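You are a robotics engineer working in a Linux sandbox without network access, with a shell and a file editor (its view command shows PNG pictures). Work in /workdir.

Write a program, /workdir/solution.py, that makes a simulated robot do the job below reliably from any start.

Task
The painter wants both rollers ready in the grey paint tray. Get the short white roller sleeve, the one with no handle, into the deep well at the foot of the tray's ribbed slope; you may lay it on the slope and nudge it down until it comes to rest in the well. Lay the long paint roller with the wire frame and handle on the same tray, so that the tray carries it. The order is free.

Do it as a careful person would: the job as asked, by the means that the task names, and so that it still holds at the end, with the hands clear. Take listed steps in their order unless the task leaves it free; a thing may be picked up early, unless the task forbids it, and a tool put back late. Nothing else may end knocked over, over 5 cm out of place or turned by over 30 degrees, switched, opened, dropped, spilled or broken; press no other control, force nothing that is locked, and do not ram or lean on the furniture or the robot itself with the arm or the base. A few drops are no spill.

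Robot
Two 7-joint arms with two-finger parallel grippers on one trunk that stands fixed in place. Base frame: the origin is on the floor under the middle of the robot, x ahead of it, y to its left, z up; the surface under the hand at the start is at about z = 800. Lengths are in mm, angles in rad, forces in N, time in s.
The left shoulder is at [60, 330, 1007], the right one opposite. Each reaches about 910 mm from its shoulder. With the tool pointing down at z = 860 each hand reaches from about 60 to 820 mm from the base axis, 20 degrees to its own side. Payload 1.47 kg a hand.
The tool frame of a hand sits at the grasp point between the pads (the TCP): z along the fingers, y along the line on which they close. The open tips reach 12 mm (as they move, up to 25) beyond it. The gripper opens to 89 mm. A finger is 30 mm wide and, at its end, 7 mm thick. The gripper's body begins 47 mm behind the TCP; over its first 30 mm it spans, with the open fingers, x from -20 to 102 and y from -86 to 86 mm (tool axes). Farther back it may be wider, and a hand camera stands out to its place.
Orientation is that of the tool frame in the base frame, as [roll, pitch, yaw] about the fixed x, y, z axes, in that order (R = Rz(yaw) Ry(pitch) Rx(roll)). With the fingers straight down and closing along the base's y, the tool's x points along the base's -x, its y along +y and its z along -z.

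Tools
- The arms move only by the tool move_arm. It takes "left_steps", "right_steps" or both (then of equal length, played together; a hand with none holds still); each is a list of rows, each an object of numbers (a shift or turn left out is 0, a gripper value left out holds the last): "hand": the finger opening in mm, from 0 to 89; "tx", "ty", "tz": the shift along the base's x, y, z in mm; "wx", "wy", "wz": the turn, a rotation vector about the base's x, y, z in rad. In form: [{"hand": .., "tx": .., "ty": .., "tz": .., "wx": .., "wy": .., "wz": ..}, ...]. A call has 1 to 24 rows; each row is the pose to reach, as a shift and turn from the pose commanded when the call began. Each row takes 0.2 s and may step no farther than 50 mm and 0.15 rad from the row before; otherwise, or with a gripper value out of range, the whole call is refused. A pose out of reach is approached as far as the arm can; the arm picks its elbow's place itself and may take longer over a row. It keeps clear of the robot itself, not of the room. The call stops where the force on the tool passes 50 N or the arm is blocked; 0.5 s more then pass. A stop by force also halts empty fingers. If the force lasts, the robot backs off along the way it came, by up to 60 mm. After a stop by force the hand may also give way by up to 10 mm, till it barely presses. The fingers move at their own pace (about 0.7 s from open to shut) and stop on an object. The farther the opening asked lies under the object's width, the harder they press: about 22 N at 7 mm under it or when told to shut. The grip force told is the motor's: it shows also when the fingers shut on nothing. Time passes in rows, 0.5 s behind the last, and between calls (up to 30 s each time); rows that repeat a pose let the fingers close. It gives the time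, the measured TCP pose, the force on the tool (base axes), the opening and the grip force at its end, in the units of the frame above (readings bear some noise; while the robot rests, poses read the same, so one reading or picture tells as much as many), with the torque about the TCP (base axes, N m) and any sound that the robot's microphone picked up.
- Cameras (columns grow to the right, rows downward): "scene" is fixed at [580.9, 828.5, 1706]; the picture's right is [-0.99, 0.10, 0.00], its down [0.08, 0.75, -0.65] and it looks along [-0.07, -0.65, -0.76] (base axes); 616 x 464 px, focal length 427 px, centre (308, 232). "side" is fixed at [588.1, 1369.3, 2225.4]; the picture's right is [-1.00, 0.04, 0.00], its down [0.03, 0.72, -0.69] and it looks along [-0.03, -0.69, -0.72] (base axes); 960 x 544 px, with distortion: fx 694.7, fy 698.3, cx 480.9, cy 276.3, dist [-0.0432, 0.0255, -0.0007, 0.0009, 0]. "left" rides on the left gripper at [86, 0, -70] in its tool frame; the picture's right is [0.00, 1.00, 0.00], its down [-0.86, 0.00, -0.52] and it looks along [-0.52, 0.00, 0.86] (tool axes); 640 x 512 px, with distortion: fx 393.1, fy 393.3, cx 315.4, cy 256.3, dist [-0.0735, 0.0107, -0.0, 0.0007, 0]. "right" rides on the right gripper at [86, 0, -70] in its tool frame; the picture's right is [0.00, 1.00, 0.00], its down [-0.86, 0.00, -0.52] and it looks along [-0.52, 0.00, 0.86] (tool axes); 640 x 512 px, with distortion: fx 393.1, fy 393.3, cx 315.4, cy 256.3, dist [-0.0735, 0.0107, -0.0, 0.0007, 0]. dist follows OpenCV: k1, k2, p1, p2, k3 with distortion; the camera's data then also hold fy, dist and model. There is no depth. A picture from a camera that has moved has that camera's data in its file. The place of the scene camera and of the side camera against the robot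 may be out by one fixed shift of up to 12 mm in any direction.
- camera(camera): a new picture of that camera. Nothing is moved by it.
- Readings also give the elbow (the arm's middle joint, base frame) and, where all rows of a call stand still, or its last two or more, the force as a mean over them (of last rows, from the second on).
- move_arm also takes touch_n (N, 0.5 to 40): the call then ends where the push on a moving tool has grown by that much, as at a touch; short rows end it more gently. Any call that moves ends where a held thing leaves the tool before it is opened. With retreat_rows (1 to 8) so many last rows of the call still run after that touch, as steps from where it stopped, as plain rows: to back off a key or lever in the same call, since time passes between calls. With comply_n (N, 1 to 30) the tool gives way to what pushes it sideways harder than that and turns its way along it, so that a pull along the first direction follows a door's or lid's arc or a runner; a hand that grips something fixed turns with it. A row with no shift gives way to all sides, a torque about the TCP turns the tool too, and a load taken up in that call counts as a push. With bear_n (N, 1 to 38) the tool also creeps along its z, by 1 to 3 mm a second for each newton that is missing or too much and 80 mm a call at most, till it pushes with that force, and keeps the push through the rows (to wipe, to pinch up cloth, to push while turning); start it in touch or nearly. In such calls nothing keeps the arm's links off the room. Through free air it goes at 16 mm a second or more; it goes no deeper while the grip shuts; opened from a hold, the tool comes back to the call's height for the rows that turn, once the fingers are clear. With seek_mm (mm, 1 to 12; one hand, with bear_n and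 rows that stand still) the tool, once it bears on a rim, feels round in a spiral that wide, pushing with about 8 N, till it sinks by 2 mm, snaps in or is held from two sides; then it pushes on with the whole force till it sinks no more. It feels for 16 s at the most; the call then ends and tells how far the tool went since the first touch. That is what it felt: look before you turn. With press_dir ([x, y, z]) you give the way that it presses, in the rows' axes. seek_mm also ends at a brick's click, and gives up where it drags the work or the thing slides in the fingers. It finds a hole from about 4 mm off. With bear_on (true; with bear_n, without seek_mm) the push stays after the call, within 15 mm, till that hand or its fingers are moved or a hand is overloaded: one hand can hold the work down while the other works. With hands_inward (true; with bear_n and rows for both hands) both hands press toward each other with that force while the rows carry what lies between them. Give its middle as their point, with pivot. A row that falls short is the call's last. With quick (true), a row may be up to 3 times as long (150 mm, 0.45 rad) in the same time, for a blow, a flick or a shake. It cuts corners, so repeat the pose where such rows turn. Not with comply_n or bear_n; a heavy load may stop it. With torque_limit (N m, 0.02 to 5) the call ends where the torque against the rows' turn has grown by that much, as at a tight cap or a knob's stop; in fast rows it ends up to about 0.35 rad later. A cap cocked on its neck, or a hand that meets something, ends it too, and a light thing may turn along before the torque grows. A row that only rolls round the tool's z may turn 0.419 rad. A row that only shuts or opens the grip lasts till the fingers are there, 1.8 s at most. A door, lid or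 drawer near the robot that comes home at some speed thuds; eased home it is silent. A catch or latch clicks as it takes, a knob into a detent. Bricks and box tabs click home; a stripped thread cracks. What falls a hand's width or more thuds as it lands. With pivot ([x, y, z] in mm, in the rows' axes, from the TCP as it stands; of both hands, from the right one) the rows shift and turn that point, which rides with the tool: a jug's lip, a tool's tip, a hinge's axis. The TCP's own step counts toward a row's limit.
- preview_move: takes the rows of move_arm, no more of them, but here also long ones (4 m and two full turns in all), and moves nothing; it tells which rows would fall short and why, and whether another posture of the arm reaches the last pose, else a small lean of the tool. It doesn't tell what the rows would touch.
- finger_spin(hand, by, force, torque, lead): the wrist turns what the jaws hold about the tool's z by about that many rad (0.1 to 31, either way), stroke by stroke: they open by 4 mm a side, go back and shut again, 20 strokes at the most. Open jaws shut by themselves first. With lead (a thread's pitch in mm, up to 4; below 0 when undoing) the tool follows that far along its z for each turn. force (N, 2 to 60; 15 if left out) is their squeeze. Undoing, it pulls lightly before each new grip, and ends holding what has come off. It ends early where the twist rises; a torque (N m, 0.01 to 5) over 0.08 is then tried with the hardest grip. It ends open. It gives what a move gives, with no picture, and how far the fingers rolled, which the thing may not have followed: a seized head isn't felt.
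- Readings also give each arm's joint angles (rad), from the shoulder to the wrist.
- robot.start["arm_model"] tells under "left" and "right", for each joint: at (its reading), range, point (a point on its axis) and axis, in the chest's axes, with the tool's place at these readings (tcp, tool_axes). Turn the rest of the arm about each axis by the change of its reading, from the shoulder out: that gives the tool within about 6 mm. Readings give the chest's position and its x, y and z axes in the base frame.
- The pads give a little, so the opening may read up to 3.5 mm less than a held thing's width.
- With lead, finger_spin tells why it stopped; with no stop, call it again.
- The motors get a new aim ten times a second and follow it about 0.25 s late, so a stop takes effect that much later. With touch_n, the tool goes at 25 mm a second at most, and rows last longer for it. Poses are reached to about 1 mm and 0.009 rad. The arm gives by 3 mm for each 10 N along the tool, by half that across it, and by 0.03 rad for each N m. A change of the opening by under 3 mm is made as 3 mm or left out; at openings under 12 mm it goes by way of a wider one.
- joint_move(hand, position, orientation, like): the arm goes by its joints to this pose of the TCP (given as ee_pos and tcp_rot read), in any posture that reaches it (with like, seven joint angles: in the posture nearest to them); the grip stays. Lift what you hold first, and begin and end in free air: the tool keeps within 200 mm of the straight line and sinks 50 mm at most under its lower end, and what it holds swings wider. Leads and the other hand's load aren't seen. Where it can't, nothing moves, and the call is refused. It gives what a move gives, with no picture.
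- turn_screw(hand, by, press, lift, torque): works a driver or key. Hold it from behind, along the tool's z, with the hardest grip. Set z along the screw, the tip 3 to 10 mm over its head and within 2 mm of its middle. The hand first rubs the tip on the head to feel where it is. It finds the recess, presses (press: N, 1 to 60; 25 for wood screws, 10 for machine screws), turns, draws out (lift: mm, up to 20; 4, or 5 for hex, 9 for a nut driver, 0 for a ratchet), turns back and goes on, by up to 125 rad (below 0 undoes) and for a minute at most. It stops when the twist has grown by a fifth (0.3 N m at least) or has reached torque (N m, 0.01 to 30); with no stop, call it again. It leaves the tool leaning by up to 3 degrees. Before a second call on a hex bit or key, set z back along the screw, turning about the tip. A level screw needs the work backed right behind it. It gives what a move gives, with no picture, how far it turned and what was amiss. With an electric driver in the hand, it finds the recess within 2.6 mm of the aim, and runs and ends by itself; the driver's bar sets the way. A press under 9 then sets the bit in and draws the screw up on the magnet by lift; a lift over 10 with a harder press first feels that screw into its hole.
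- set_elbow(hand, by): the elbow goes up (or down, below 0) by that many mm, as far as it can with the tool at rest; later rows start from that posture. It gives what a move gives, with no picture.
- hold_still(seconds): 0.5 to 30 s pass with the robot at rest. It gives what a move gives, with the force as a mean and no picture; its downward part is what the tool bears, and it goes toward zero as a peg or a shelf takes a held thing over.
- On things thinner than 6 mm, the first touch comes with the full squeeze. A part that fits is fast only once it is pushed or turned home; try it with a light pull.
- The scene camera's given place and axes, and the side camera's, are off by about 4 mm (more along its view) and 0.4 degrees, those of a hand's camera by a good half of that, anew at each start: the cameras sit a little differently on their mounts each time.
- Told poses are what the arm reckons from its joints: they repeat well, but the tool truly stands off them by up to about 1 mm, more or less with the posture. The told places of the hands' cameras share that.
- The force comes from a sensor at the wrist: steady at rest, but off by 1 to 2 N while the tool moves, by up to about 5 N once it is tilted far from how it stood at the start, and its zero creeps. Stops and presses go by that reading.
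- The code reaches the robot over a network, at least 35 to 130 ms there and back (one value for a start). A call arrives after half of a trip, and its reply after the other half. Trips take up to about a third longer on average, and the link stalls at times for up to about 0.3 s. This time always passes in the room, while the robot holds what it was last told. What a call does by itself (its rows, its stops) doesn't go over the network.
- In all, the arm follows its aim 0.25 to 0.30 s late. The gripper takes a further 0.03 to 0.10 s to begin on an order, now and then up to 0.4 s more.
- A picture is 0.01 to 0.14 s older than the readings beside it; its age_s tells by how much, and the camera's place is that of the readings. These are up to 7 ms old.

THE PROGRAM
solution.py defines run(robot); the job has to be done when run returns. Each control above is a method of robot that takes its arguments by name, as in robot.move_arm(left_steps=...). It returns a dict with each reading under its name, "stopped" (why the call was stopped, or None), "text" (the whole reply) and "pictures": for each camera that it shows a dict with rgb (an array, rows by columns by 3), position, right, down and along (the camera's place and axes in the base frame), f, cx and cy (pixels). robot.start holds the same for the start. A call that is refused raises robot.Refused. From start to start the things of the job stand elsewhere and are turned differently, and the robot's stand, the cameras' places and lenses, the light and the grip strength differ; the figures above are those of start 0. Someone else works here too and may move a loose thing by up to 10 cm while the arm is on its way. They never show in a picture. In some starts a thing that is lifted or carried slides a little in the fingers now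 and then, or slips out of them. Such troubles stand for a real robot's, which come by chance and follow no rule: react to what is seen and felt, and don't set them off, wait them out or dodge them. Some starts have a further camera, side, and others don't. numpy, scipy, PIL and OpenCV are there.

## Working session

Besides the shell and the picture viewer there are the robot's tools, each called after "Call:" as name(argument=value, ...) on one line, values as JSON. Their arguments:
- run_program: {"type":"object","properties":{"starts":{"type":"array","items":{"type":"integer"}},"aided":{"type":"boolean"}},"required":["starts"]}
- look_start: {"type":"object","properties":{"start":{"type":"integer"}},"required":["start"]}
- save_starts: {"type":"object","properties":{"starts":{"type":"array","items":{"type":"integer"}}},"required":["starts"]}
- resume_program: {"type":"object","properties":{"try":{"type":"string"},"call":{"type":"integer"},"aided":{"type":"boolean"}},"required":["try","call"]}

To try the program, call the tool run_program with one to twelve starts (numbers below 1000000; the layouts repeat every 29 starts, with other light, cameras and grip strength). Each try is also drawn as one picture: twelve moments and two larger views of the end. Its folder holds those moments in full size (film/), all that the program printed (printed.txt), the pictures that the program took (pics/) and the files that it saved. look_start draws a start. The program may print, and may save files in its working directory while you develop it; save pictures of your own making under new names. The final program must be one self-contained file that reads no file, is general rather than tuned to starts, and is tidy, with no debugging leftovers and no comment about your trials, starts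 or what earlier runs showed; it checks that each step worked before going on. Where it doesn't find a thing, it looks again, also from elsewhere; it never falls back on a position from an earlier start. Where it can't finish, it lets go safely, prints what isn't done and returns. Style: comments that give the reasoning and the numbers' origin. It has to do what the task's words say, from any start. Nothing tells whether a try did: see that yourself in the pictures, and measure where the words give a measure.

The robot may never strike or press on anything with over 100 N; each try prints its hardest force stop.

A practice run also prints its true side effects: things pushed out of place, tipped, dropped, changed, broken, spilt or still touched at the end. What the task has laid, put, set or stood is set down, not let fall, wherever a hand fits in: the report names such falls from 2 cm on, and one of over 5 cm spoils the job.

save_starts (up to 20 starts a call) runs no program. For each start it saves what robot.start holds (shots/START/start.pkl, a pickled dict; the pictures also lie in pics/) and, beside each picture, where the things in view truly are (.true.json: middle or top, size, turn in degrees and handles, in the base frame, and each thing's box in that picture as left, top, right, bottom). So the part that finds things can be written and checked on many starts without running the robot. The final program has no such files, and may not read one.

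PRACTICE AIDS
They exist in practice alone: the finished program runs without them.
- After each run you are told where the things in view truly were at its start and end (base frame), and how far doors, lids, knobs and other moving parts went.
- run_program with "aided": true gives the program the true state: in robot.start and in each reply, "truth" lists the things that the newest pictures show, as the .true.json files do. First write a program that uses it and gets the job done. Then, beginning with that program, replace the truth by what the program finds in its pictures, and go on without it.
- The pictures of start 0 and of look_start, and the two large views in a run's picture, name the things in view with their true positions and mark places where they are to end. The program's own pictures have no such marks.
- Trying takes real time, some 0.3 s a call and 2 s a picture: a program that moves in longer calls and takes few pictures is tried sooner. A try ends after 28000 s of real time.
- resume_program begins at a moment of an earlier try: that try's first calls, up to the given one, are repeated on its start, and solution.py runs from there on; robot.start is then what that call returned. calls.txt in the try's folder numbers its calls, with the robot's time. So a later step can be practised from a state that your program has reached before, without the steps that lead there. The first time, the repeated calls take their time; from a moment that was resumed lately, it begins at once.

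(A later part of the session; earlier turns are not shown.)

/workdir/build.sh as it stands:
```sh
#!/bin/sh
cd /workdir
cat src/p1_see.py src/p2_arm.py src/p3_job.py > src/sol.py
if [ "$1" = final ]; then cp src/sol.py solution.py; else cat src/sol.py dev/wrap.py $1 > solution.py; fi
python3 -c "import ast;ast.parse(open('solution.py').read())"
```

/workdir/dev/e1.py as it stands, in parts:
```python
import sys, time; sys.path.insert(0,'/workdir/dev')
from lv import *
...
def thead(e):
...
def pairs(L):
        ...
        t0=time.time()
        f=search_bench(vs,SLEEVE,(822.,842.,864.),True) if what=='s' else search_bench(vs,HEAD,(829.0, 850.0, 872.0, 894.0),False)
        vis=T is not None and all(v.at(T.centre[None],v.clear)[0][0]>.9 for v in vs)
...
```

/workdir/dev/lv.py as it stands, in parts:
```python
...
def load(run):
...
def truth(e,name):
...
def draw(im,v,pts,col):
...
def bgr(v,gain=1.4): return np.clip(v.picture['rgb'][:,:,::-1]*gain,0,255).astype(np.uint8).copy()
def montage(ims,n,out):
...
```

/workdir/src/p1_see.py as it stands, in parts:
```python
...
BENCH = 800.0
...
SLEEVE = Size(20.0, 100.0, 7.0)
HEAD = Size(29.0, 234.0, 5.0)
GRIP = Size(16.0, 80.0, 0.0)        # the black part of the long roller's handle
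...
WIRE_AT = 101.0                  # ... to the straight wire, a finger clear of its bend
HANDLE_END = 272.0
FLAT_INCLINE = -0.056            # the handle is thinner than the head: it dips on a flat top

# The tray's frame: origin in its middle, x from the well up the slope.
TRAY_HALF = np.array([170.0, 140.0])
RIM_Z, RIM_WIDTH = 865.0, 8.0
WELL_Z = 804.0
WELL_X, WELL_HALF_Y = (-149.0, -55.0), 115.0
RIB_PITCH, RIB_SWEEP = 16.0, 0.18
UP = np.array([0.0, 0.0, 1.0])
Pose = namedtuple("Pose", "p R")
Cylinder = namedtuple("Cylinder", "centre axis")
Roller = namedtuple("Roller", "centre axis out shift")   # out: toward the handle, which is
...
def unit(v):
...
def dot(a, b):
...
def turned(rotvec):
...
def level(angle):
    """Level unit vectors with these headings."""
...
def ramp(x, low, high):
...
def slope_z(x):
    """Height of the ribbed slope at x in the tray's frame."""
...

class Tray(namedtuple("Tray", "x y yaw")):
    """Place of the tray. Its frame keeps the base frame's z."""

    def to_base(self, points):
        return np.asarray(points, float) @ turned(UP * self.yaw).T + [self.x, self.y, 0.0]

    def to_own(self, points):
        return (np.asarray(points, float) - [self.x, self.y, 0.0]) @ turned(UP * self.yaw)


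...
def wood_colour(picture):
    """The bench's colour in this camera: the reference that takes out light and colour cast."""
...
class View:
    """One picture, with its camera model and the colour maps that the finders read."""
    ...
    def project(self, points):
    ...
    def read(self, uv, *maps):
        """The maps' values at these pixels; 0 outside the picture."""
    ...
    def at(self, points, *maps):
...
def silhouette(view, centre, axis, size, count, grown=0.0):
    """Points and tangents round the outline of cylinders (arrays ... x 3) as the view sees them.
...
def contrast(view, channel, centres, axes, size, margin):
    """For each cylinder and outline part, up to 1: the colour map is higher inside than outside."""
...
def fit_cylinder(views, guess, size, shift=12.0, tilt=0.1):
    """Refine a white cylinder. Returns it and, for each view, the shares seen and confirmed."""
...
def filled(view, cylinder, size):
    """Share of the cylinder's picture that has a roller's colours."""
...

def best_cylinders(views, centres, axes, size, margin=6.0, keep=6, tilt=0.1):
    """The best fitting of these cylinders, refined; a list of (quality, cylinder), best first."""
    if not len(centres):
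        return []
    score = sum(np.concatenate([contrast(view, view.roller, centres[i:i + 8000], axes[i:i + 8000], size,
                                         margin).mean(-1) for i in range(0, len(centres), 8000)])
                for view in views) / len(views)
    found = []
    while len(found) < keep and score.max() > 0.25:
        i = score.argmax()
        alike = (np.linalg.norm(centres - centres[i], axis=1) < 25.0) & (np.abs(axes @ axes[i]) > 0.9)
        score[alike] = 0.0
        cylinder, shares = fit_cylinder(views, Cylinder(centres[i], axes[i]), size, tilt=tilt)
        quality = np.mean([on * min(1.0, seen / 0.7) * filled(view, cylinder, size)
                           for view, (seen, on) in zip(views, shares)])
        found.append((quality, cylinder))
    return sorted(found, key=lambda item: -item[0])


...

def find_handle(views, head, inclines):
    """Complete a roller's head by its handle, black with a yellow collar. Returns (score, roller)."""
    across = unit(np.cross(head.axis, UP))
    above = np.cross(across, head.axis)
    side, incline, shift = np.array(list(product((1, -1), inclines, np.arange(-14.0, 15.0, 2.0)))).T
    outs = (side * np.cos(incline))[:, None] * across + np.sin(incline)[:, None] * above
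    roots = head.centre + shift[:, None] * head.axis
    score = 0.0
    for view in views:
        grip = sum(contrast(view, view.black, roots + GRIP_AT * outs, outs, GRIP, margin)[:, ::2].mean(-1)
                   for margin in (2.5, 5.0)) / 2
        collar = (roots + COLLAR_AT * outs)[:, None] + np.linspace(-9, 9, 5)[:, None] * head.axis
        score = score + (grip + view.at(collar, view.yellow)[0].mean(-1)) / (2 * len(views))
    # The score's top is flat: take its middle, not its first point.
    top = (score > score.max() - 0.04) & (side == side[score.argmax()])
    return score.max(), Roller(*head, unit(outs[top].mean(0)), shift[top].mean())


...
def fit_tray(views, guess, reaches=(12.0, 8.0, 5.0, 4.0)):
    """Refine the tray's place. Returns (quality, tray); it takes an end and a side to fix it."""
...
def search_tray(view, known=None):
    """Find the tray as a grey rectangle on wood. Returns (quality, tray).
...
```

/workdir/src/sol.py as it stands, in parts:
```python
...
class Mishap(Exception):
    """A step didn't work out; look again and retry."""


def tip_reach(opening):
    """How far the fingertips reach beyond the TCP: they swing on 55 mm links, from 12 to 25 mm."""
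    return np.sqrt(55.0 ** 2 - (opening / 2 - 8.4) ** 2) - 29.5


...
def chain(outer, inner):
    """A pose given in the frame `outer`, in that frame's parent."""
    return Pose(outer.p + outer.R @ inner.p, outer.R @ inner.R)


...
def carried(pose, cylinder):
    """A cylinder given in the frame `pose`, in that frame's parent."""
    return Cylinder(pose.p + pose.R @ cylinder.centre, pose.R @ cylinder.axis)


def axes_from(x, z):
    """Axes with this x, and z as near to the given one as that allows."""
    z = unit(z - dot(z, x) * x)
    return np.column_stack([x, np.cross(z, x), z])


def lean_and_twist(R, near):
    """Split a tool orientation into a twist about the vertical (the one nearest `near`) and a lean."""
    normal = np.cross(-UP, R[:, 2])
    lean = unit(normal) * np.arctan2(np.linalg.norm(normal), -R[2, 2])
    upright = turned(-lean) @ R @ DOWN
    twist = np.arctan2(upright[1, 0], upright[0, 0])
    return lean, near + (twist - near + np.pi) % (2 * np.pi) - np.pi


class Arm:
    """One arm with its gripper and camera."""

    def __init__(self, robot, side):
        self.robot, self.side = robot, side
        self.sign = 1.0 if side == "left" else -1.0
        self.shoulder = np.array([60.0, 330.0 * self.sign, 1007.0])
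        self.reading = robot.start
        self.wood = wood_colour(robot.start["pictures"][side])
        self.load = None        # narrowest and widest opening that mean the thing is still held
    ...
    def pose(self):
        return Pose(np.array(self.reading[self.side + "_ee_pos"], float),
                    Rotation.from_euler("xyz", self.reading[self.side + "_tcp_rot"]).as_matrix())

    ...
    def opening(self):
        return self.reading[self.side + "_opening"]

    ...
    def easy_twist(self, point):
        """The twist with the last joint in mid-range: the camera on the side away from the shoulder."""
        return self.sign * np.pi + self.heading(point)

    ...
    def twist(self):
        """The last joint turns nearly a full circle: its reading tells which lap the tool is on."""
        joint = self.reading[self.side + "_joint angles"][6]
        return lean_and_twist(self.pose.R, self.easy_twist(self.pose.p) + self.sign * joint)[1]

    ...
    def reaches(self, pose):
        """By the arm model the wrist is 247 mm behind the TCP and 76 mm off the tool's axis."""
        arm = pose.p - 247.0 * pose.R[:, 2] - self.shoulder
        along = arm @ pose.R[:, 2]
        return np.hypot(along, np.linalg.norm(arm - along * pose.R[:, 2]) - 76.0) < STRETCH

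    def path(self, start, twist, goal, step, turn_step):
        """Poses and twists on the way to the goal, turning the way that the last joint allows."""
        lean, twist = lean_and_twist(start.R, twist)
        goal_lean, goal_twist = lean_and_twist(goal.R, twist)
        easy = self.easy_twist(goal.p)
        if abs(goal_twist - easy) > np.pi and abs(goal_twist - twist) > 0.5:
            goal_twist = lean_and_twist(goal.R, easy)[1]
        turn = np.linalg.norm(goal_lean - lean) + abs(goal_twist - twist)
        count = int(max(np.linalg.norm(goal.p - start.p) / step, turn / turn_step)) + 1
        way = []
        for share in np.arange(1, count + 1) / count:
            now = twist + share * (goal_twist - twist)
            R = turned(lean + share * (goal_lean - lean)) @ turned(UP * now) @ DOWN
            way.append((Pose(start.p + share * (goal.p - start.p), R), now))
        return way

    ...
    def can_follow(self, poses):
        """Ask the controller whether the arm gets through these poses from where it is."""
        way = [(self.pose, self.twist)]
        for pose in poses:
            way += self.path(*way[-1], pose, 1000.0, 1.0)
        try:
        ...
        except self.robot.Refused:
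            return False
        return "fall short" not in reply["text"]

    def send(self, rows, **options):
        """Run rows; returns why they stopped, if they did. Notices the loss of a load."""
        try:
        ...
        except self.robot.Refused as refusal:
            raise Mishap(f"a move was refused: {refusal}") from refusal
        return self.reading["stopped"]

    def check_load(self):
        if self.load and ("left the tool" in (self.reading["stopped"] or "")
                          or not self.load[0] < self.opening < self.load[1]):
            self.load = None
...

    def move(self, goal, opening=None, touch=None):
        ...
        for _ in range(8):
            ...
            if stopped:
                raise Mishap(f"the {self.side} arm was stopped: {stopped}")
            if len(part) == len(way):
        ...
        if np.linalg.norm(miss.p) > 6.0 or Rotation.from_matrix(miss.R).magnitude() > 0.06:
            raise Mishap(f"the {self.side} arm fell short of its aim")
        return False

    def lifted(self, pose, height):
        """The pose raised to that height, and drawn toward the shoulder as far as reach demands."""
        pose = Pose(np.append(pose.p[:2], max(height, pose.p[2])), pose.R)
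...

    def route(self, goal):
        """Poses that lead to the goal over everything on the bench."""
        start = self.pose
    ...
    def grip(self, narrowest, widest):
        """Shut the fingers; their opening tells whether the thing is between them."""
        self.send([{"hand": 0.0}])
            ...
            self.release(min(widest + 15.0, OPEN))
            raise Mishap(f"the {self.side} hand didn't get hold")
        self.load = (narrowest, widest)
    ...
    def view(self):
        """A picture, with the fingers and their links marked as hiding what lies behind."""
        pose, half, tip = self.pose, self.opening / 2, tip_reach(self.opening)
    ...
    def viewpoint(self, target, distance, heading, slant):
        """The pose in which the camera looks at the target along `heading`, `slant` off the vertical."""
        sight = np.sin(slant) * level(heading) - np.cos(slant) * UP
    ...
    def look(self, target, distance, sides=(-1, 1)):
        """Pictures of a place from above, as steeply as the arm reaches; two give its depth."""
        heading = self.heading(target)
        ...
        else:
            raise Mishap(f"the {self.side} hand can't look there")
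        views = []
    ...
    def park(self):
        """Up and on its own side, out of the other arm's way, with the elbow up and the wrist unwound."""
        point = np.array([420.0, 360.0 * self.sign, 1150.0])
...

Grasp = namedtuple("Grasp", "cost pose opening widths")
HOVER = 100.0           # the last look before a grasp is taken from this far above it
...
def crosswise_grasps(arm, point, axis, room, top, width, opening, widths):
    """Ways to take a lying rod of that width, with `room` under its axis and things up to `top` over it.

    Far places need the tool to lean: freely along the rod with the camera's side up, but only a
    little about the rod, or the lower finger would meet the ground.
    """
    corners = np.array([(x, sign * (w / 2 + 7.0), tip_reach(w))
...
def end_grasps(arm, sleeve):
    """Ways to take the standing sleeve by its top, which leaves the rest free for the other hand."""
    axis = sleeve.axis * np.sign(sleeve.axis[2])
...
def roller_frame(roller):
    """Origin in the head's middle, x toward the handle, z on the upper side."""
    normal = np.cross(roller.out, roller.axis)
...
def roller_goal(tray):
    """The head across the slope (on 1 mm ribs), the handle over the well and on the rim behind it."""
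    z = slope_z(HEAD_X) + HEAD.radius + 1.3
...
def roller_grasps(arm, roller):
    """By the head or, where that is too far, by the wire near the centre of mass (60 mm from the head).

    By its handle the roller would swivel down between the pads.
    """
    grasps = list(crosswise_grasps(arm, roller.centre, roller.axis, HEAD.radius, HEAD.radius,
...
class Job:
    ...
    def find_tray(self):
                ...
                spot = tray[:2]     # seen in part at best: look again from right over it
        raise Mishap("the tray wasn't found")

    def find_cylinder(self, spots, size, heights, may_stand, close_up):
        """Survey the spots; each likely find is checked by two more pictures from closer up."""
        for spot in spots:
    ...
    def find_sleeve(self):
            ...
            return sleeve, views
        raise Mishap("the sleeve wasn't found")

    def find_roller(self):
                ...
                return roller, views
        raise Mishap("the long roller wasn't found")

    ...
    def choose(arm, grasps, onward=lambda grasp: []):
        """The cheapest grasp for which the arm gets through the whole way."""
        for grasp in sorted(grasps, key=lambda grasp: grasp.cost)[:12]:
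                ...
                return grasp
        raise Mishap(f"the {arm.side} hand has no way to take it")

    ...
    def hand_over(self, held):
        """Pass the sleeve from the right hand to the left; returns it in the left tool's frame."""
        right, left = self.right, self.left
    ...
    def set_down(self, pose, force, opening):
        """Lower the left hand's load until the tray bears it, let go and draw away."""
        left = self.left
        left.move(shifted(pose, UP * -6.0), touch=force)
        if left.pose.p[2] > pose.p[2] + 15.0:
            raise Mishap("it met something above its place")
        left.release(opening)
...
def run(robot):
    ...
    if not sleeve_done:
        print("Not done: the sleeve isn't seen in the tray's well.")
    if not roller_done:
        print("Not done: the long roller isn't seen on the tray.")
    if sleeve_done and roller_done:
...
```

View /tmp/a.png

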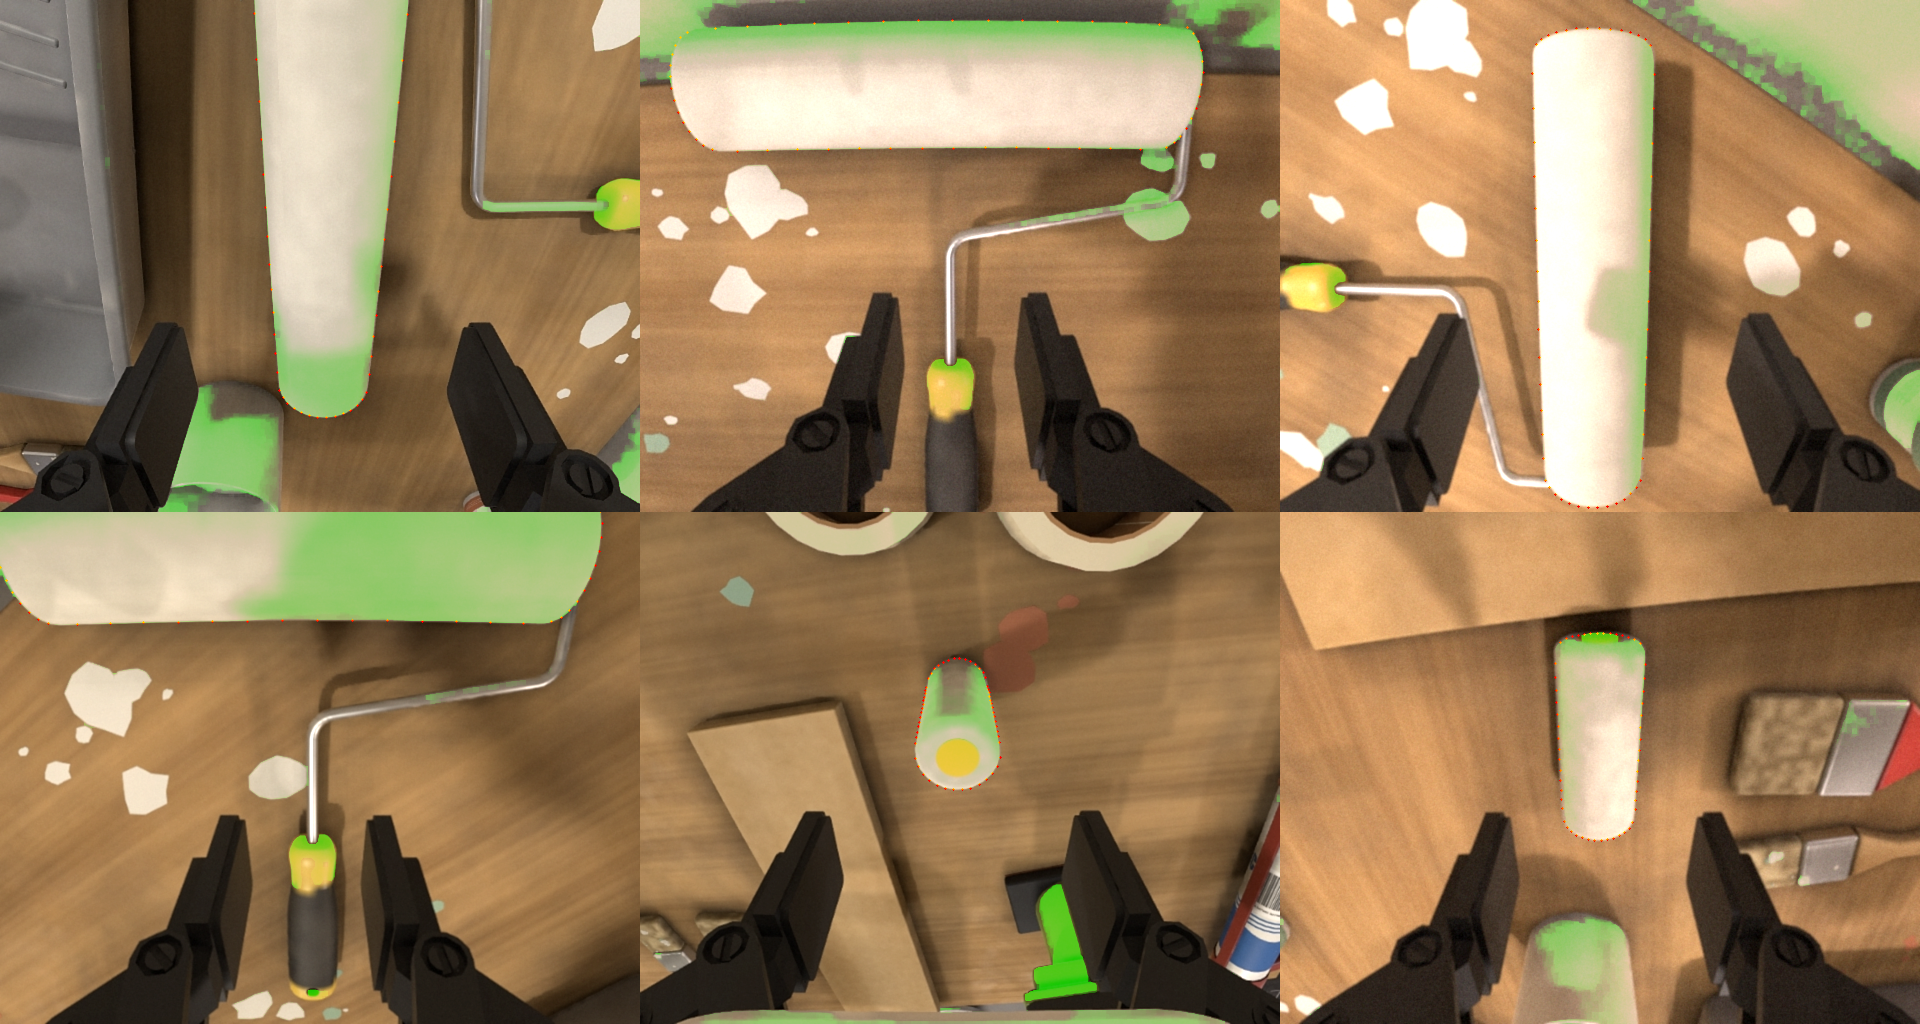

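```bash
cd /workdir; cat > dev/e3.py <<'E'
import sys; sys.path.insert(0,'/workdir/dev')
from e1 import *
ims=[]
for run in sys.argv[1:]:
    L=load(run)
    for i,e in enumerate(L):
        if 'held' not in e: continue
        tool=Pose(*e['held'][0]); h=e['held'][1]
        if h[1].ndim==2:
            f=chain(tool,Pose(*h)); c=Cylinder(f.p,f.R[:,1]); S=HEAD; v=view(e)
        else:
            if tool.p[1]<50: continue
            c=carried(tool,Cylinder(*h)); S=SLEEVE; v=view(L[i-1])
        im=bgr(v); draw(im,v,silhouette(v,*c,S,14)[0],(0,0,255))
        u=v.project(c.centre).astype(int); im=cv2.copyMakeBorder(im,200,200,200,200,0)[u[1]+70:u[1]+330,u[0]+40:u[0]+360]; cv2.putText(im,run,(5,20),0,0.6,(0,255,0),2); ims.append(cv2.resize(im,None,fx=1.5,fy=1.5))
montage(ims,4,'/tmp/a.png')
E
python3 dev/e3.py 9_0 9_4 9_7 9_14 9_20 9_9
```

```text
(no output)
```

View /tmp/a.png

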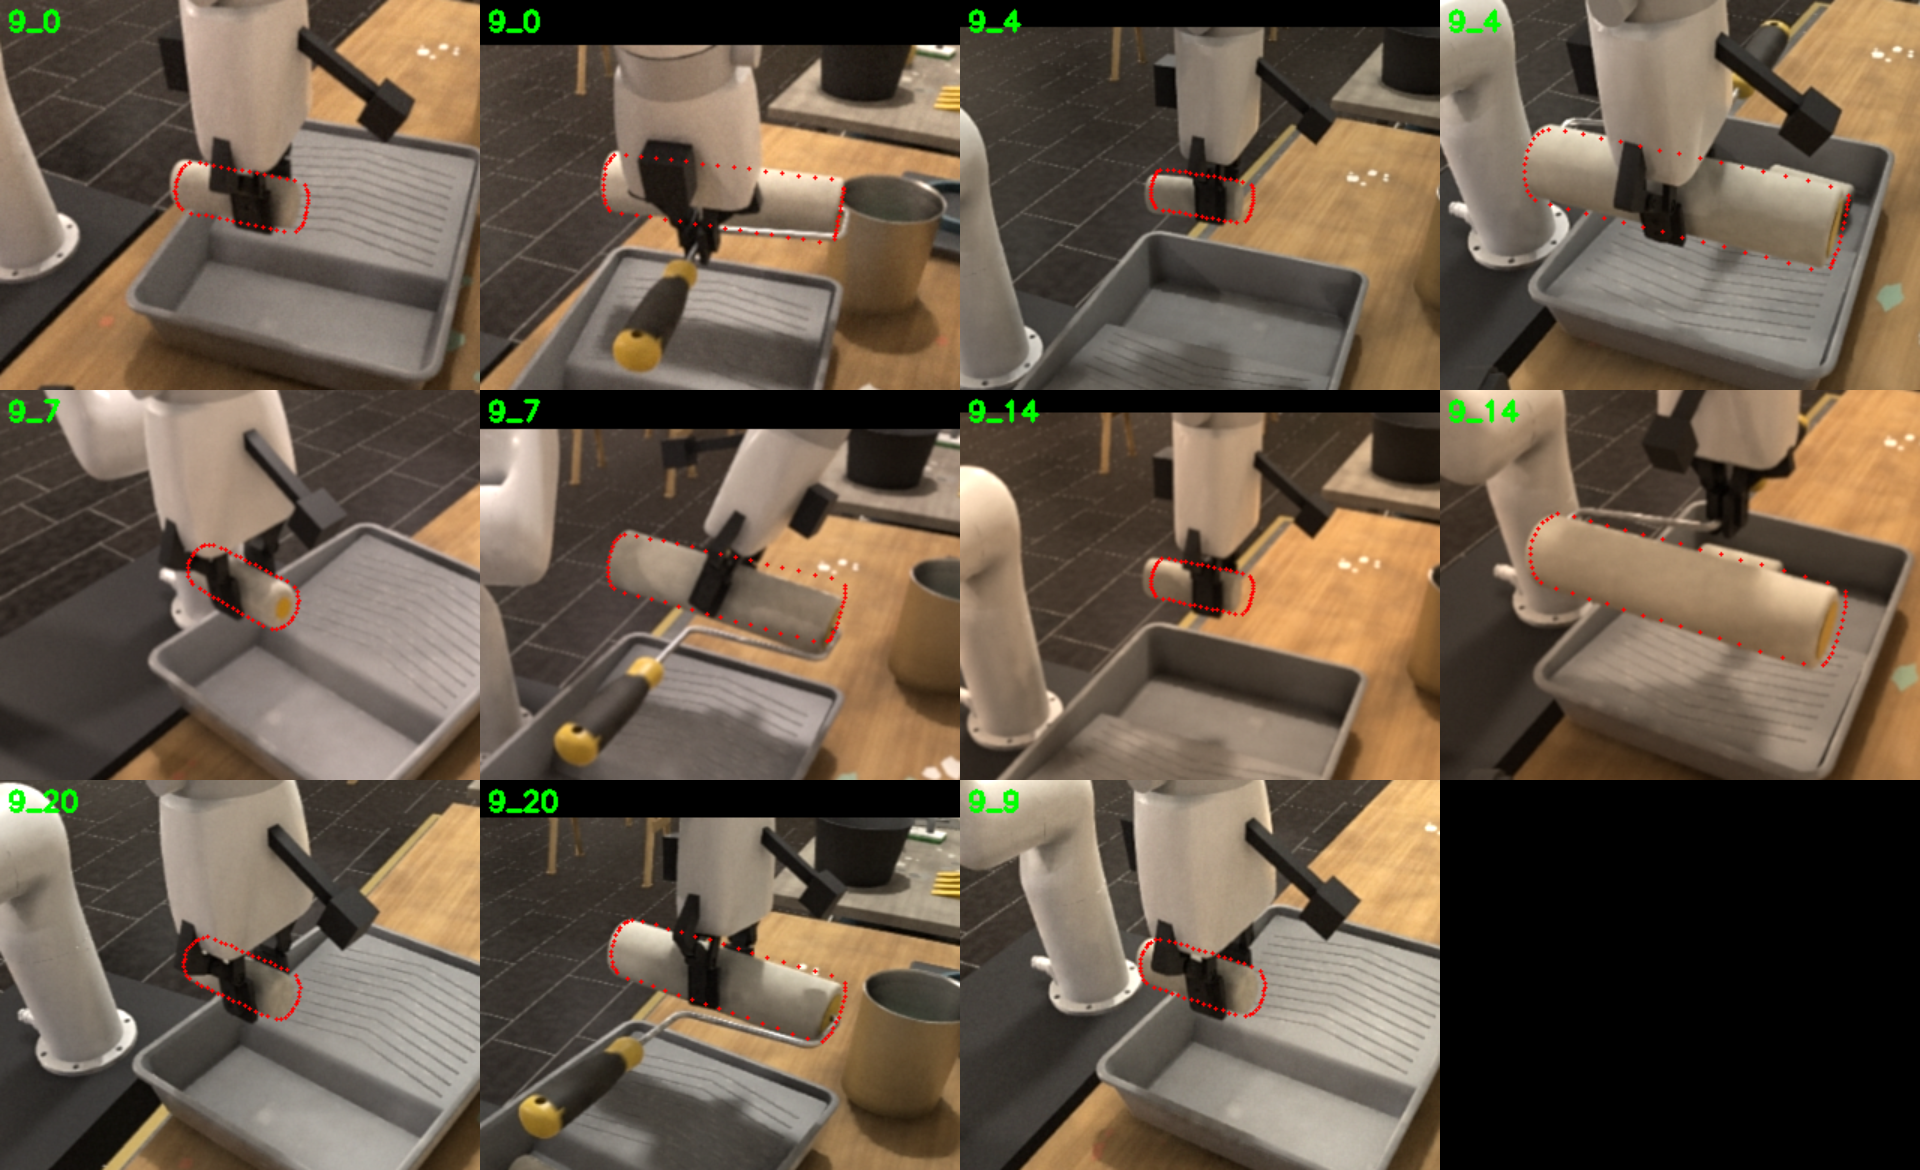

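```bash
cd /workdir; cp -r src src_v1; cat > src/p2_arm.py <<'E'


# -------------------------------------------------------------------------------------- arms

DOWN = np.diag([-1.0, 1.0, -1.0])           # fingers down, closing along y
CAMERA_AT = np.array([86.0, 0.0, -70.0])    # tool frame
CAMERA_AIM = 0.40       # things this far off the tool's z show well above the fingers
OPEN = 89.0
TRAVEL_Z = 1000.0       # fingertips 25 mm over the tallest thing on the bench, the sander
STRETCH = 636.0         # shoulder to wrist is 649 mm by the arm model; keep the elbow bent
ELBOW_UP = [0.0, -0.4, 0.0, 1.9, 0.0, 1.6, 0.0]     # joint angles, the rolling ones in mid-range
TOUCH = 4.0             # N; twice the force reading's error while the tool moves


class Mishap(Exception):
    """A step didn't work out; look again and retry."""


def tip_reach(opening):
    """How far the fingertips reach beyond the TCP: they swing on 55 mm links, from 12 to 25 mm."""
    return np.sqrt(55.0 ** 2 - (opening / 2 - 8.4) ** 2) - 29.5


def finger_parts(opening):
    """Corners of both fingers and of their links, in the tool's frame."""
    tip = tip_reach(opening) + 1.0
    finger = [(-1.0, tip), (9.0, tip), (-1.0, -30.0), (20.0, -25.0)]
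    links = [(0.0, -24.0), (22.0, -24.0), (-12.0, -55.0), (45.0, -55.0)]
    return [np.array([(x, sign * (opening / 2 + y), z) for x in (-17.0, 17.0) for y, z in part])
            for sign in (1, -1) for part in (finger, links)]


def shifted(pose, shift):
    return Pose(pose.p + shift, pose.R)


def backed_off(pose, distance):
    return shifted(pose, -distance * pose.R[:, 2])


def chain(outer, inner):
    """A pose given in the frame `outer`, in that frame's parent."""
    return Pose(outer.p + outer.R @ inner.p, outer.R @ inner.R)


def inverse(pose):
    return Pose(-pose.R.T @ pose.p, pose.R.T)


def close_to(a, b, distance, angle):
    return np.linalg.norm(a.p - b.p) < distance and Rotation.from_matrix(a.R.T @ b.R).magnitude() < angle


def carried(pose, cylinder):
    """A cylinder given in the frame `pose`, in that frame's parent."""
    return Cylinder(pose.p + pose.R @ cylinder.centre, pose.R @ cylinder.axis)


def axes_from(x, z):
    """Axes with this x, and z as near to the given one as that allows."""
    z = unit(z - dot(z, x) * x)
    return np.column_stack([x, np.cross(z, x), z])


def lean_and_twist(R, near):
    """Split a tool orientation into a twist about the vertical (the one nearest `near`) and a lean."""
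    normal = np.cross(-UP, R[:, 2])
    lean = unit(normal) * np.arctan2(np.linalg.norm(normal), -R[2, 2])
    upright = turned(-lean) @ R @ DOWN
    twist = np.arctan2(upright[1, 0], upright[0, 0])
    return lean, near + (twist - near + np.pi) % (2 * np.pi) - np.pi


class Arm:
    """One arm with its gripper and camera."""

    def __init__(self, robot, side):
        self.robot, self.side = robot, side
        self.sign = 1.0 if side == "left" else -1.0
        self.shoulder = np.array([60.0, 330.0 * self.sign, 1007.0])
        self.wood = wood_colour(robot.start["pictures"][side])
        self.reading = robot.start
        self.other = None       # the other arm: every reply tells of both
        self.load = None        # narrowest and widest opening that mean a thing is still held
        self.taken_at = None    # the pose in which it was taken from where it lay
        self.let_go_at = None   # where the hand last gave up or lost a thing

    @property
    def pose(self):
        return Pose(np.array(self.reading[self.side + "_ee_pos"], float),
                    Rotation.from_euler("xyz", self.reading[self.side + "_tcp_rot"]).as_matrix())

    @property
    def opening(self):
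        return self.reading[self.side + "_opening"]

    @property
    def twist(self):
        """The last joint turns nearly a full circle: its reading tells which lap the tool is on."""
        joint = self.reading[self.side + "_joint angles"][6]
        return lean_and_twist(self.pose.R, self.easy_twist(self.pose.p) + self.sign * joint)[1]

    # ---- planning

    def heading(self, point):
        return np.arctan2(point[1] - self.shoulder[1], point[0] - self.shoulder[0])

    def easy_twist(self, point):
        """The twist with the last joint in mid-range: the camera on the side away from the shoulder."""
        return self.sign * np.pi + self.heading(point)

    def twist_for(self, pose):
        return lean_and_twist(pose.R, self.easy_twist(pose.p))[1]

    def strain(self, pose):
        """A cost that grows to 0.5 as the last joint nears its limit."""
        return 0.05 * (self.twist_for(pose) - self.easy_twist(pose.p)) ** 2

    def reaches(self, pose):
        """By the arm model the wrist is 247 mm behind the TCP and 76 mm off the tool's axis."""
        arm = pose.p - 247.0 * pose.R[:, 2] - self.shoulder
        along = arm @ pose.R[:, 2]
        return np.hypot(along, np.linalg.norm(arm - along * pose.R[:, 2]) - 76.0) < STRETCH

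    def lifted(self, pose, height):
        """The pose raised to that height, and drawn toward the shoulder as far as reach demands."""
        pose = Pose(np.append(pose.p[:2], max(height, pose.p[2])), pose.R)
        for _ in range(40):
            if self.reaches(pose):
                break
            pose = shifted(pose, -10.0 * level(self.heading(pose.p)))
        return pose

    def route(self, goal):
        """Poses that lead to the goal over everything on the bench."""
        start = self.pose
        rise = [self.lifted(start, TRAVEL_Z)] if start.p[2] < TRAVEL_Z - 10.0 else []
        over = [self.lifted(goal, TRAVEL_Z)] if goal.p[2] < TRAVEL_Z - 10.0 else []
        return rise + over + [goal]

    def path(self, start, twist, goal, step, turn_step):
        """Poses and twists on the way to the goal, turning the way that the last joint allows."""
        lean, twist = lean_and_twist(start.R, twist)
        goal_lean, goal_twist = lean_and_twist(goal.R, twist)
        if abs(goal_twist - twist) > 0.9:
            goal_twist = self.twist_for(goal)
        turn = np.linalg.norm(goal_lean - lean) + abs(goal_twist - twist)
        count = int(max(np.linalg.norm(goal.p - start.p) / step, turn / turn_step)) + 1
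        way = []
        for share in np.arange(1, count + 1) / count:
            now = twist + share * (goal_twist - twist)
            R = turned(lean + share * (goal_lean - lean)) @ turned(UP * now) @ DOWN
            way.append((Pose(start.p + share * (goal.p - start.p), R), now))
        return way

    def rows(self, way):
        """A path as shifts and turns from where the tool is; the turns run on without a jump."""
        start, rows, last = self.pose, [], np.zeros(3)
        for pose, _ in way:
            turn = Rotation.from_matrix(pose.R @ start.R.T).as_rotvec()
            last = min(turn, turn - 2 * np.pi * unit(turn), key=lambda w: np.linalg.norm(w - last))
            rows.append(dict(zip(("tx", "ty", "tz", "wx", "wy", "wz"),
                                 map(float, [*(pose.p - start.p), *last]))))
        return rows

    def can_follow(self, poses):
        """Ask the controller whether the arm gets through these poses from where it is."""
        way = [(self.pose, self.twist)]
        for pose in poses:
            way += self.path(*way[-1], pose, 1000.0, 1.2)
        try:
            reply = self.robot.preview_move(**{self.side + "_steps": self.rows(way[1:])})
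        except self.robot.Refused:
            return False
        return "fall short" not in reply["text"]

    # ---- moving

    def note(self, reply):
        """Take in a reply. Fingers that have shut further, or the robot's own notice, tell of a loss."""
        self.reading = self.other.reading = reply
        for arm in (self, self.other):
            told = "left the tool" in (reply["stopped"] or "") and not arm.other.load
            if arm.load and (told or not arm.load[0] < arm.opening < arm.load[1]):
                arm.load, arm.let_go_at = None, arm.pose.p
                raise Mishap(f"the {arm.side} hand lost what it held")

    def send(self, rows, **options):
        """Run rows; returns why they stopped, if they did."""
        try:
            self.note(self.robot.move_arm(**{self.side + "_steps": rows}, **options))
        except self.robot.Refused as refusal:
            raise Mishap(f"a move was refused: {refusal}") from refusal
        return self.reading["stopped"]

    def move(self, goal, opening=None, feel=False):
        """Go to a pose. With `feel` a contact ends the move; returns whether one did."""
        # Rows may step 50 mm and 0.15 rad. A load is moved more gently, a touch in short rows.
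        step, turn_step = (10.0, 0.1) if feel else (30.0, 0.1) if self.load else (45.0, 0.13)
        for _ in range(5):
            way = self.path(self.pose, self.twist, goal, step, turn_step)
            rows = self.rows(way[:22])
            if opening is not None:
                rows[0]["hand"] = float(opening)
            stopped = self.send(rows, **({"touch_n": TOUCH} if feel else {}))
            if stopped and feel:
                return True
            if stopped:
                raise Mishap(f"the {self.side} arm was stopped: {stopped}")
            if len(rows) == len(way):
                break
        if not close_to(self.pose, goal, 6.0, 0.06):
            raise Mishap(f"the {self.side} arm fell short of its aim")
        return False

    def travel(self, goal, opening=None):
        for pose in self.route(goal):
            self.move(pose, opening if self.pose.p[2] > TRAVEL_Z - 20.0 else None)

    def park(self):
        """Up and on its own side, out of the other arm's way, with the elbow up and the wrist unwound."""
        point = np.array([420.0, 360.0 * self.sign, 1150.0])
        pose = Pose(point, turned(UP * self.easy_twist(point)) @ DOWN)
        if close_to(self.pose, pose, 20.0, 0.1):
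            return
        if self.pose.p[2] < TRAVEL_Z + 30.0:
            self.move(self.lifted(self.pose, TRAVEL_Z + 50.0))      # a joint move may sag by 50 mm
        try:
            self.note(self.robot.joint_move(
                hand=self.side, position=point.tolist(), like=ELBOW_UP,
                orientation=Rotation.from_matrix(pose.R).as_euler("xyz").tolist()))
        except self.robot.Refused:
            self.move(pose)

    def make_room(self, place):
        """Get out of the way of the other arm, which is to work at that place."""
        if self.sign * (self.pose.p[1] - place[1]) < 500.0 or self.pose.p[2] < TRAVEL_Z:
            self.park()

    # ---- gripping

    def grip(self, narrowest, widest):
        """Shut the fingers; their opening tells whether the thing is between them."""
        self.send([{"hand": 0.0}])
        if not narrowest < self.opening < widest:
            self.release()
            raise Mishap(f"the {self.side} hand didn't get hold")
        self.load = (narrowest, widest)

    def release(self):
        """Open by 10 mm a side: enough for the fleece to spring back, and little enough for the well."""
        if self.load:
            self.load, self.let_go_at = None, self.pose.p
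        self.send([{"hand": float(min(self.opening + 20.0, OPEN))}])

    def put_back(self):
        """Set the load down where it was taken or, failing that, right below."""
        try:
            if self.taken_at is not None:
                self.travel(shifted(self.taken_at, UP * 70.0))
        finally:
            self.move(Pose(np.append(self.pose.p[:2], BENCH + 15.0), self.pose.R), feel=True)
            self.release()

    # ---- looking

    def view(self):
        """A picture, with the fingers and their links marked as hiding what lies behind."""
        pose = self.pose
        hidden = [corners @ pose.R.T + pose.p for corners in finger_parts(self.opening)]
        return View(self.robot.camera(camera=self.side)["pictures"][self.side], self.wood, hidden)

    @staticmethod
    def viewpoint(target, distance, heading, slant):
        """The pose in which the camera looks at the target along `heading`, `slant` off the vertical."""
        sight = np.sin(slant) * level(heading) - np.cos(slant) * UP
        R = axes_from(np.cos(slant) * level(heading) + np.sin(slant) * UP, sight)
        R = R @ turned([0.0, CAMERA_AIM, 0.0])
        return Pose(target - distance * sight - R @ CAMERA_AT, R)

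    def look(self, target, distance, swings=(-0.16, 0.16)):
        """Pictures of a place from above, as steeply as the arm reaches; two give its depth."""
        heading = self.heading(target)
        for slant in np.arange(0.0, 1.0, 0.1):
            middle = self.viewpoint(target, distance, heading, slant)
            orbits = [turned(level(heading) * swing) for swing in swings]
            poses = [Pose(target + orbit @ (middle.p - target), orbit @ middle.R) for orbit in orbits]
            poses = [shifted(pose, UP * max(0.0, TRAVEL_Z - pose.p[2])) for pose in poses]
            if all(self.reaches(pose) for pose in poses):
                break
        else:
            raise Mishap(f"the {self.side} hand can't look there")
        self.other.make_room(target)
        views = []
        for pose in sorted(poses, key=lambda pose: np.linalg.norm(pose.p - self.pose.p)):
            self.travel(pose, OPEN)
            views.append(self.view())
        return views
E
cat > src/p3_job.py <<'E'


# ------------------------------------------------------------------------------------ grasps

Grasp = namedtuple("Grasp", "cost pose opening widths")
HOVER = 100.0           # the last look before a grasp is taken from this far above it
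SLEEVE_WIDTHS = (24.0, 44.0)    # the fleece squashes from 40 to about 32 mm
HEAD_WIDTHS = (50.0, 62.0)
WIRE_WIDTHS = (2.5, 10.0)       # the wire is 6 mm thick


def crosswise_grasps(arm, point, axis, room, top, width, opening, widths):
    """Ways to take a lying rod of that width, with `room` under its axis and things up to `top` over it.

    Far places need the tool to lean: freely along the rod with the camera's side up, but only a
    little about the rod, or the lower finger would meet the ground.
    """
    corners = np.array([(x, sign * (w / 2 + 7.0), tip_reach(w))
                        for x in (-15.0, 15.0) for sign in (1, -1) for w in (width, opening)])
    for flip, pitch, roll in product((1, -1), np.arange(0.0, 0.65, 0.12), (0.0, 0.12, -0.12, 0.24, -0.24)):
        square = axes_from(flip * axis, -UP)
        local = turned([roll, 0.0, 0.0]) @ turned([0.0, pitch, 0.0])
        # Stay back until the tips clear the ground and the gripper's body clears the rod.
        back = max(4.0, ((corners @ local[2]).max() - room + 2.5) / local[2, 2],
                   (top + 4.0 + 20.0 * np.sin(pitch)) / local[2, 2] - 47.0)
        pose = backed_off(Pose(point, square @ local), back)
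        # The pads must still reach well past the rod's middle.
        if tip_reach(width) - back > 9.0 and arm.reaches(pose) and arm.reaches(shifted(pose, UP * HOVER)):
            yield Grasp(pitch + 1.5 * abs(roll) + arm.strain(pose), pose, opening, widths)


def end_grasps(arm, sleeve):
    """Ways to take the standing sleeve by its top, which leaves the rest free for the other hand."""
    axis = sleeve.axis * np.sign(sleeve.axis[2])
    point = sleeve.centre + axis * (SLEEVE.length / 2 - 15.0)
    for turn, pitch in product((0.0, 0.8, -0.8), np.arange(0.0, 0.65, 0.12)):
        ahead = level(arm.heading(point) + turn)
        pose = Pose(point, axes_from(unit(ahead - dot(ahead, axis) * axis), -axis) @ turned([0.0, pitch, 0.0]))
        if arm.reaches(pose) and arm.reaches(shifted(pose, UP * HOVER)):
            yield Grasp(pitch + 0.3 * abs(turn), pose, 74.0, SLEEVE_WIDTHS)


def stands(sleeve):
    return abs(sleeve.axis[2]) > 0.8


def sleeve_grasps(arm, sleeve):
    if stands(sleeve):
        return list(end_grasps(arm, sleeve))
    grasps = []
    for offset in (-28.0, 0.0, 28.0):
        for grasp in crosswise_grasps(arm, sleeve.centre + offset * sleeve.axis, sleeve.axis,
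                                      SLEEVE.radius, SLEEVE.radius, 32.0, 56.0, SLEEVE_WIDTHS):
            # The right hand must leave the end away from its camera free for the left hand.
            if arm.side == "left" or offset * (grasp.pose.R[:, 0] @ sleeve.axis) > 0:
                grasps.append(grasp._replace(cost=grasp.cost + abs(offset) / 200.0))
    return grasps


def roller_grasps(arm, roller):
    """By the head or, where that is too far, by the wire near the centre of mass (60 mm from the head).

    By its handle the roller would swivel down between the pads.
    """
    grasps = []
    for offset in (0.0, -25.0, 25.0):
        for grasp in crosswise_grasps(arm, roller.centre + offset * roller.axis, roller.axis, HEAD.radius,
                                      HEAD.radius, 2 * HEAD.radius, 78.0, HEAD_WIDTHS):
            grasps.append(grasp._replace(cost=grasp.cost + abs(offset) / 60.0))
    wire = roller.centre + roller.shift * roller.axis + WIRE_AT * roller.out
    for grasp in crosswise_grasps(arm, wire, roller.out, 22.0, 15.0, 6.0, 36.0, WIRE_WIDTHS):
        grasps.append(grasp._replace(cost=grasp.cost + 1.0))
    return grasps


def meets_tray(grasp, tray):
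    """Whether the open fingers, their links or the gripper's body would come down on the tray."""
    body = np.array(list(product((-20.0, 20.0, 60.0, 102.0), (-45.0, 0.0, 45.0), (-47.0,))))
    points = np.vstack(finger_parts(grasp.opening) + [body]) @ grasp.pose.R.T + grasp.pose.p
    x, y, z = tray.to_own(points).T
    return bool(np.any(z < tray_top(x, y) - 3.0))


# ------------------------------------------------------------------------------------ places

HEAD_X = 70.0           # on the slope, so that the handle's black part rests on the far rim
SLEEVE_X = -100.0       # mid-way between the well's end wall and the step
SLEEVE_Y = 48.0         # to one side, where the handle won't hide it
CARRY_Z = 975.0         # the head's axis; the roller then clears the paint can, 128 mm tall
TURN_X = 560.0          # here the handle swings clear of both the wall and the robot
MEETING = np.array([440.0, -60.0, 955.0])   # of the hands; the sleeve stays off the open primer pot


def roller_frame(roller):
    """Origin in the head's middle, x toward the handle, z on the upper side."""
    normal = np.cross(roller.out, roller.axis)
    return Pose(roller.centre, axes_from(roller.out, normal * np.sign(normal[2])))


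def roller_goal(tray):
    """The head across the slope (on 1 mm ribs), the handle over the well and on the rim behind it."""
    z = slope_z(HEAD_X) + HEAD.radius + 1.3
    rise = (RIM_Z + GRIP.radius - z) / (HEAD_X + TRAY_HALF[0] - RIM_WIDTH / 2)
    return Pose(tray.to_base([HEAD_X, 0.0, z]), axes_from(unit(UP * rise - level(tray.yaw)), UP))


def roller_way(arm, grasp_pose, roller, tray):
    """Tool poses that lift the roller, turn it level in free space and bring it over its place."""
    start, goal = roller_frame(roller), roller_goal(tray)
    in_hand = chain(inverse(start), grasp_pose)
    frames = [Pose(np.append(start.p[:2], max(CARRY_Z, start.p[2] + HOVER)), start.R)]
    turn = arm.twist_for(chain(goal, in_hand)) - arm.twist_for(grasp_pose)
    if abs(turn) > 0.35:
        middle = np.array([TURN_X, np.clip(tray.y, 280.0, 400.0), CARRY_Z])
        frames += [Pose(middle, turned(-UP * rest) @ goal.R)
                   for rest in np.linspace(turn, 0.0, int(abs(turn) / 0.8) + 2)]
    frames.append(Pose(np.append(goal.p[:2], CARRY_Z), goal.R))
    return [arm.lifted(chain(frame, in_hand), 0.0) for frame in frames]


def well_pose(arm, held, tray, bridged):
    """The tool's pose that has the held sleeve on the well's floor."""
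    # A sleeve held crosswise is to lie level, but the gripper's body has room for little lean.
    pitch = 0.0 if abs(held.axis[2]) > 0.8 else np.clip(np.arctan(held.axis[2] / held.axis[0]), -0.05, 0.25)
    poses = []
    for side in (1.0, -1.0):
        R = axes_from(side * level(tray.yaw + np.pi / 2), -UP) @ turned([0.0, pitch, 0.0])
        steep = min(abs((R @ held.axis)[2]), 1.0)
        rest = SLEEVE.length / 2 * steep + SLEEVE.radius * np.sqrt(1.0 - steep ** 2)
        # The camera stays over the tray, off what stands around it, unless the handle is there.
        y = side * (SLEEVE_Y if bridged else -SLEEVE_Y)
        poses.append(Pose(tray.to_base([SLEEVE_X, y, WELL_Z + rest]) - R @ held.centre, R))
    return min(poses, key=arm.strain)


def in_well(sleeve, tray):
    """On the well's floor, within 10 mm: the slope's foot is 23 mm higher."""
    x, y, z = tray.to_own(sleeve.centre)
    rest = WELL_Z + (SLEEVE.length / 2 if stands(sleeve) else SLEEVE.radius)
    return WELL_X[0] < x < WELL_X[1] and abs(y) < WELL_HALF_Y and z < rest + 10.0


def on_tray(roller, tray):
    """The head on the slope between the side walls, the handle resting on the rim behind the well."""
    x, y, z = tray.to_own(roller.centre)
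    end = tray.to_own(roller.centre + HANDLE_END * roller.out)
    return (10.0 < x < 110.0 and abs(y) < 25.0 and z < slope_z(x) + HEAD.radius + 12.0
            and end[0] < -TRAY_HALF[0] and abs(end[1]) < 90.0)


# --------------------------------------------------------------------------------------- job

# Places to look at, the likeliest first; together the pictures cover the bench.
SLEEVE_SPOTS = [(680, -400), (620, -80), (400, -200), (430, 350), (750, 300), (620, -620), (620, 580)]
ROLLER_SPOTS = [(770, 290), (480, 350), (650, 30), (680, 520)]
TRAY_SPOTS = [(420, 340), (480, 180), (480, 500), (620, 340)]
# Heights of a lying thing's axis: on the bench or in the well, and on the board, slope or rim.
SLEEVE_HEIGHTS = (822.0, 842.0, 864.0)
HEAD_HEIGHTS = (829.0, 850.0, 872.0, 894.0)
SURE = 0.72             # share of a cylinder's outline that must lie on edges in the pictures
LIKELY = 0.52           # a thing of another shape gets about half: one side and one end
SURE_TRAY = 0.45        # the rim's inner edge shows in some lights only
ROUNDS = 8              # of looking and moving, for each of the two things


class Job:
    def __init__(self, robot):
        self.left, self.right = Arm(robot, "left"), Arm(robot, "right")
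        self.left.other, self.right.other = self.right, self.left
        self.tray = None
        self.bridged = False    # whether the long roller's handle lies over the well
        self.tried = []         # poses of grasps that were blocked or led nowhere

    # ---- finding

    def look(self, place, distance):
        return (self.left if place[1] > 0.0 else self.right).look(place, distance)

    def find_tray(self):
        for spot in ([self.tray[:2]] if self.tray else []) + TRAY_SPOTS:
            for _ in range(2):
                place = np.array([*spot, RIM_Z], float)
                view, = self.left.look(place, 480.0, swings=(0.0,))
                quality, tray = search_tray(view, self.tray)
                if quality > SURE_TRAY and np.linalg.norm(place[:2] - tray[:2]) < 120.0:
                    self.tray = tray
                    return
                spot = tray[:2]     # seen in part at best: look again from right over it
        raise Mishap("the tray wasn't found")

    def find_cylinders(self, near, spots, size, heights, close_up):
        """Survey the spots; each likely find is checked by two more pictures from closer up."""
        for spot in ([] if near is None else [near[:2]]) + spots:
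            # Farther out, the arm would have to reach past the bench's ends or back to its shoulder.
            place = np.append(np.clip(spot, [330.0, -650.0], [850.0, 620.0]), BENCH + 30.0)
            try:
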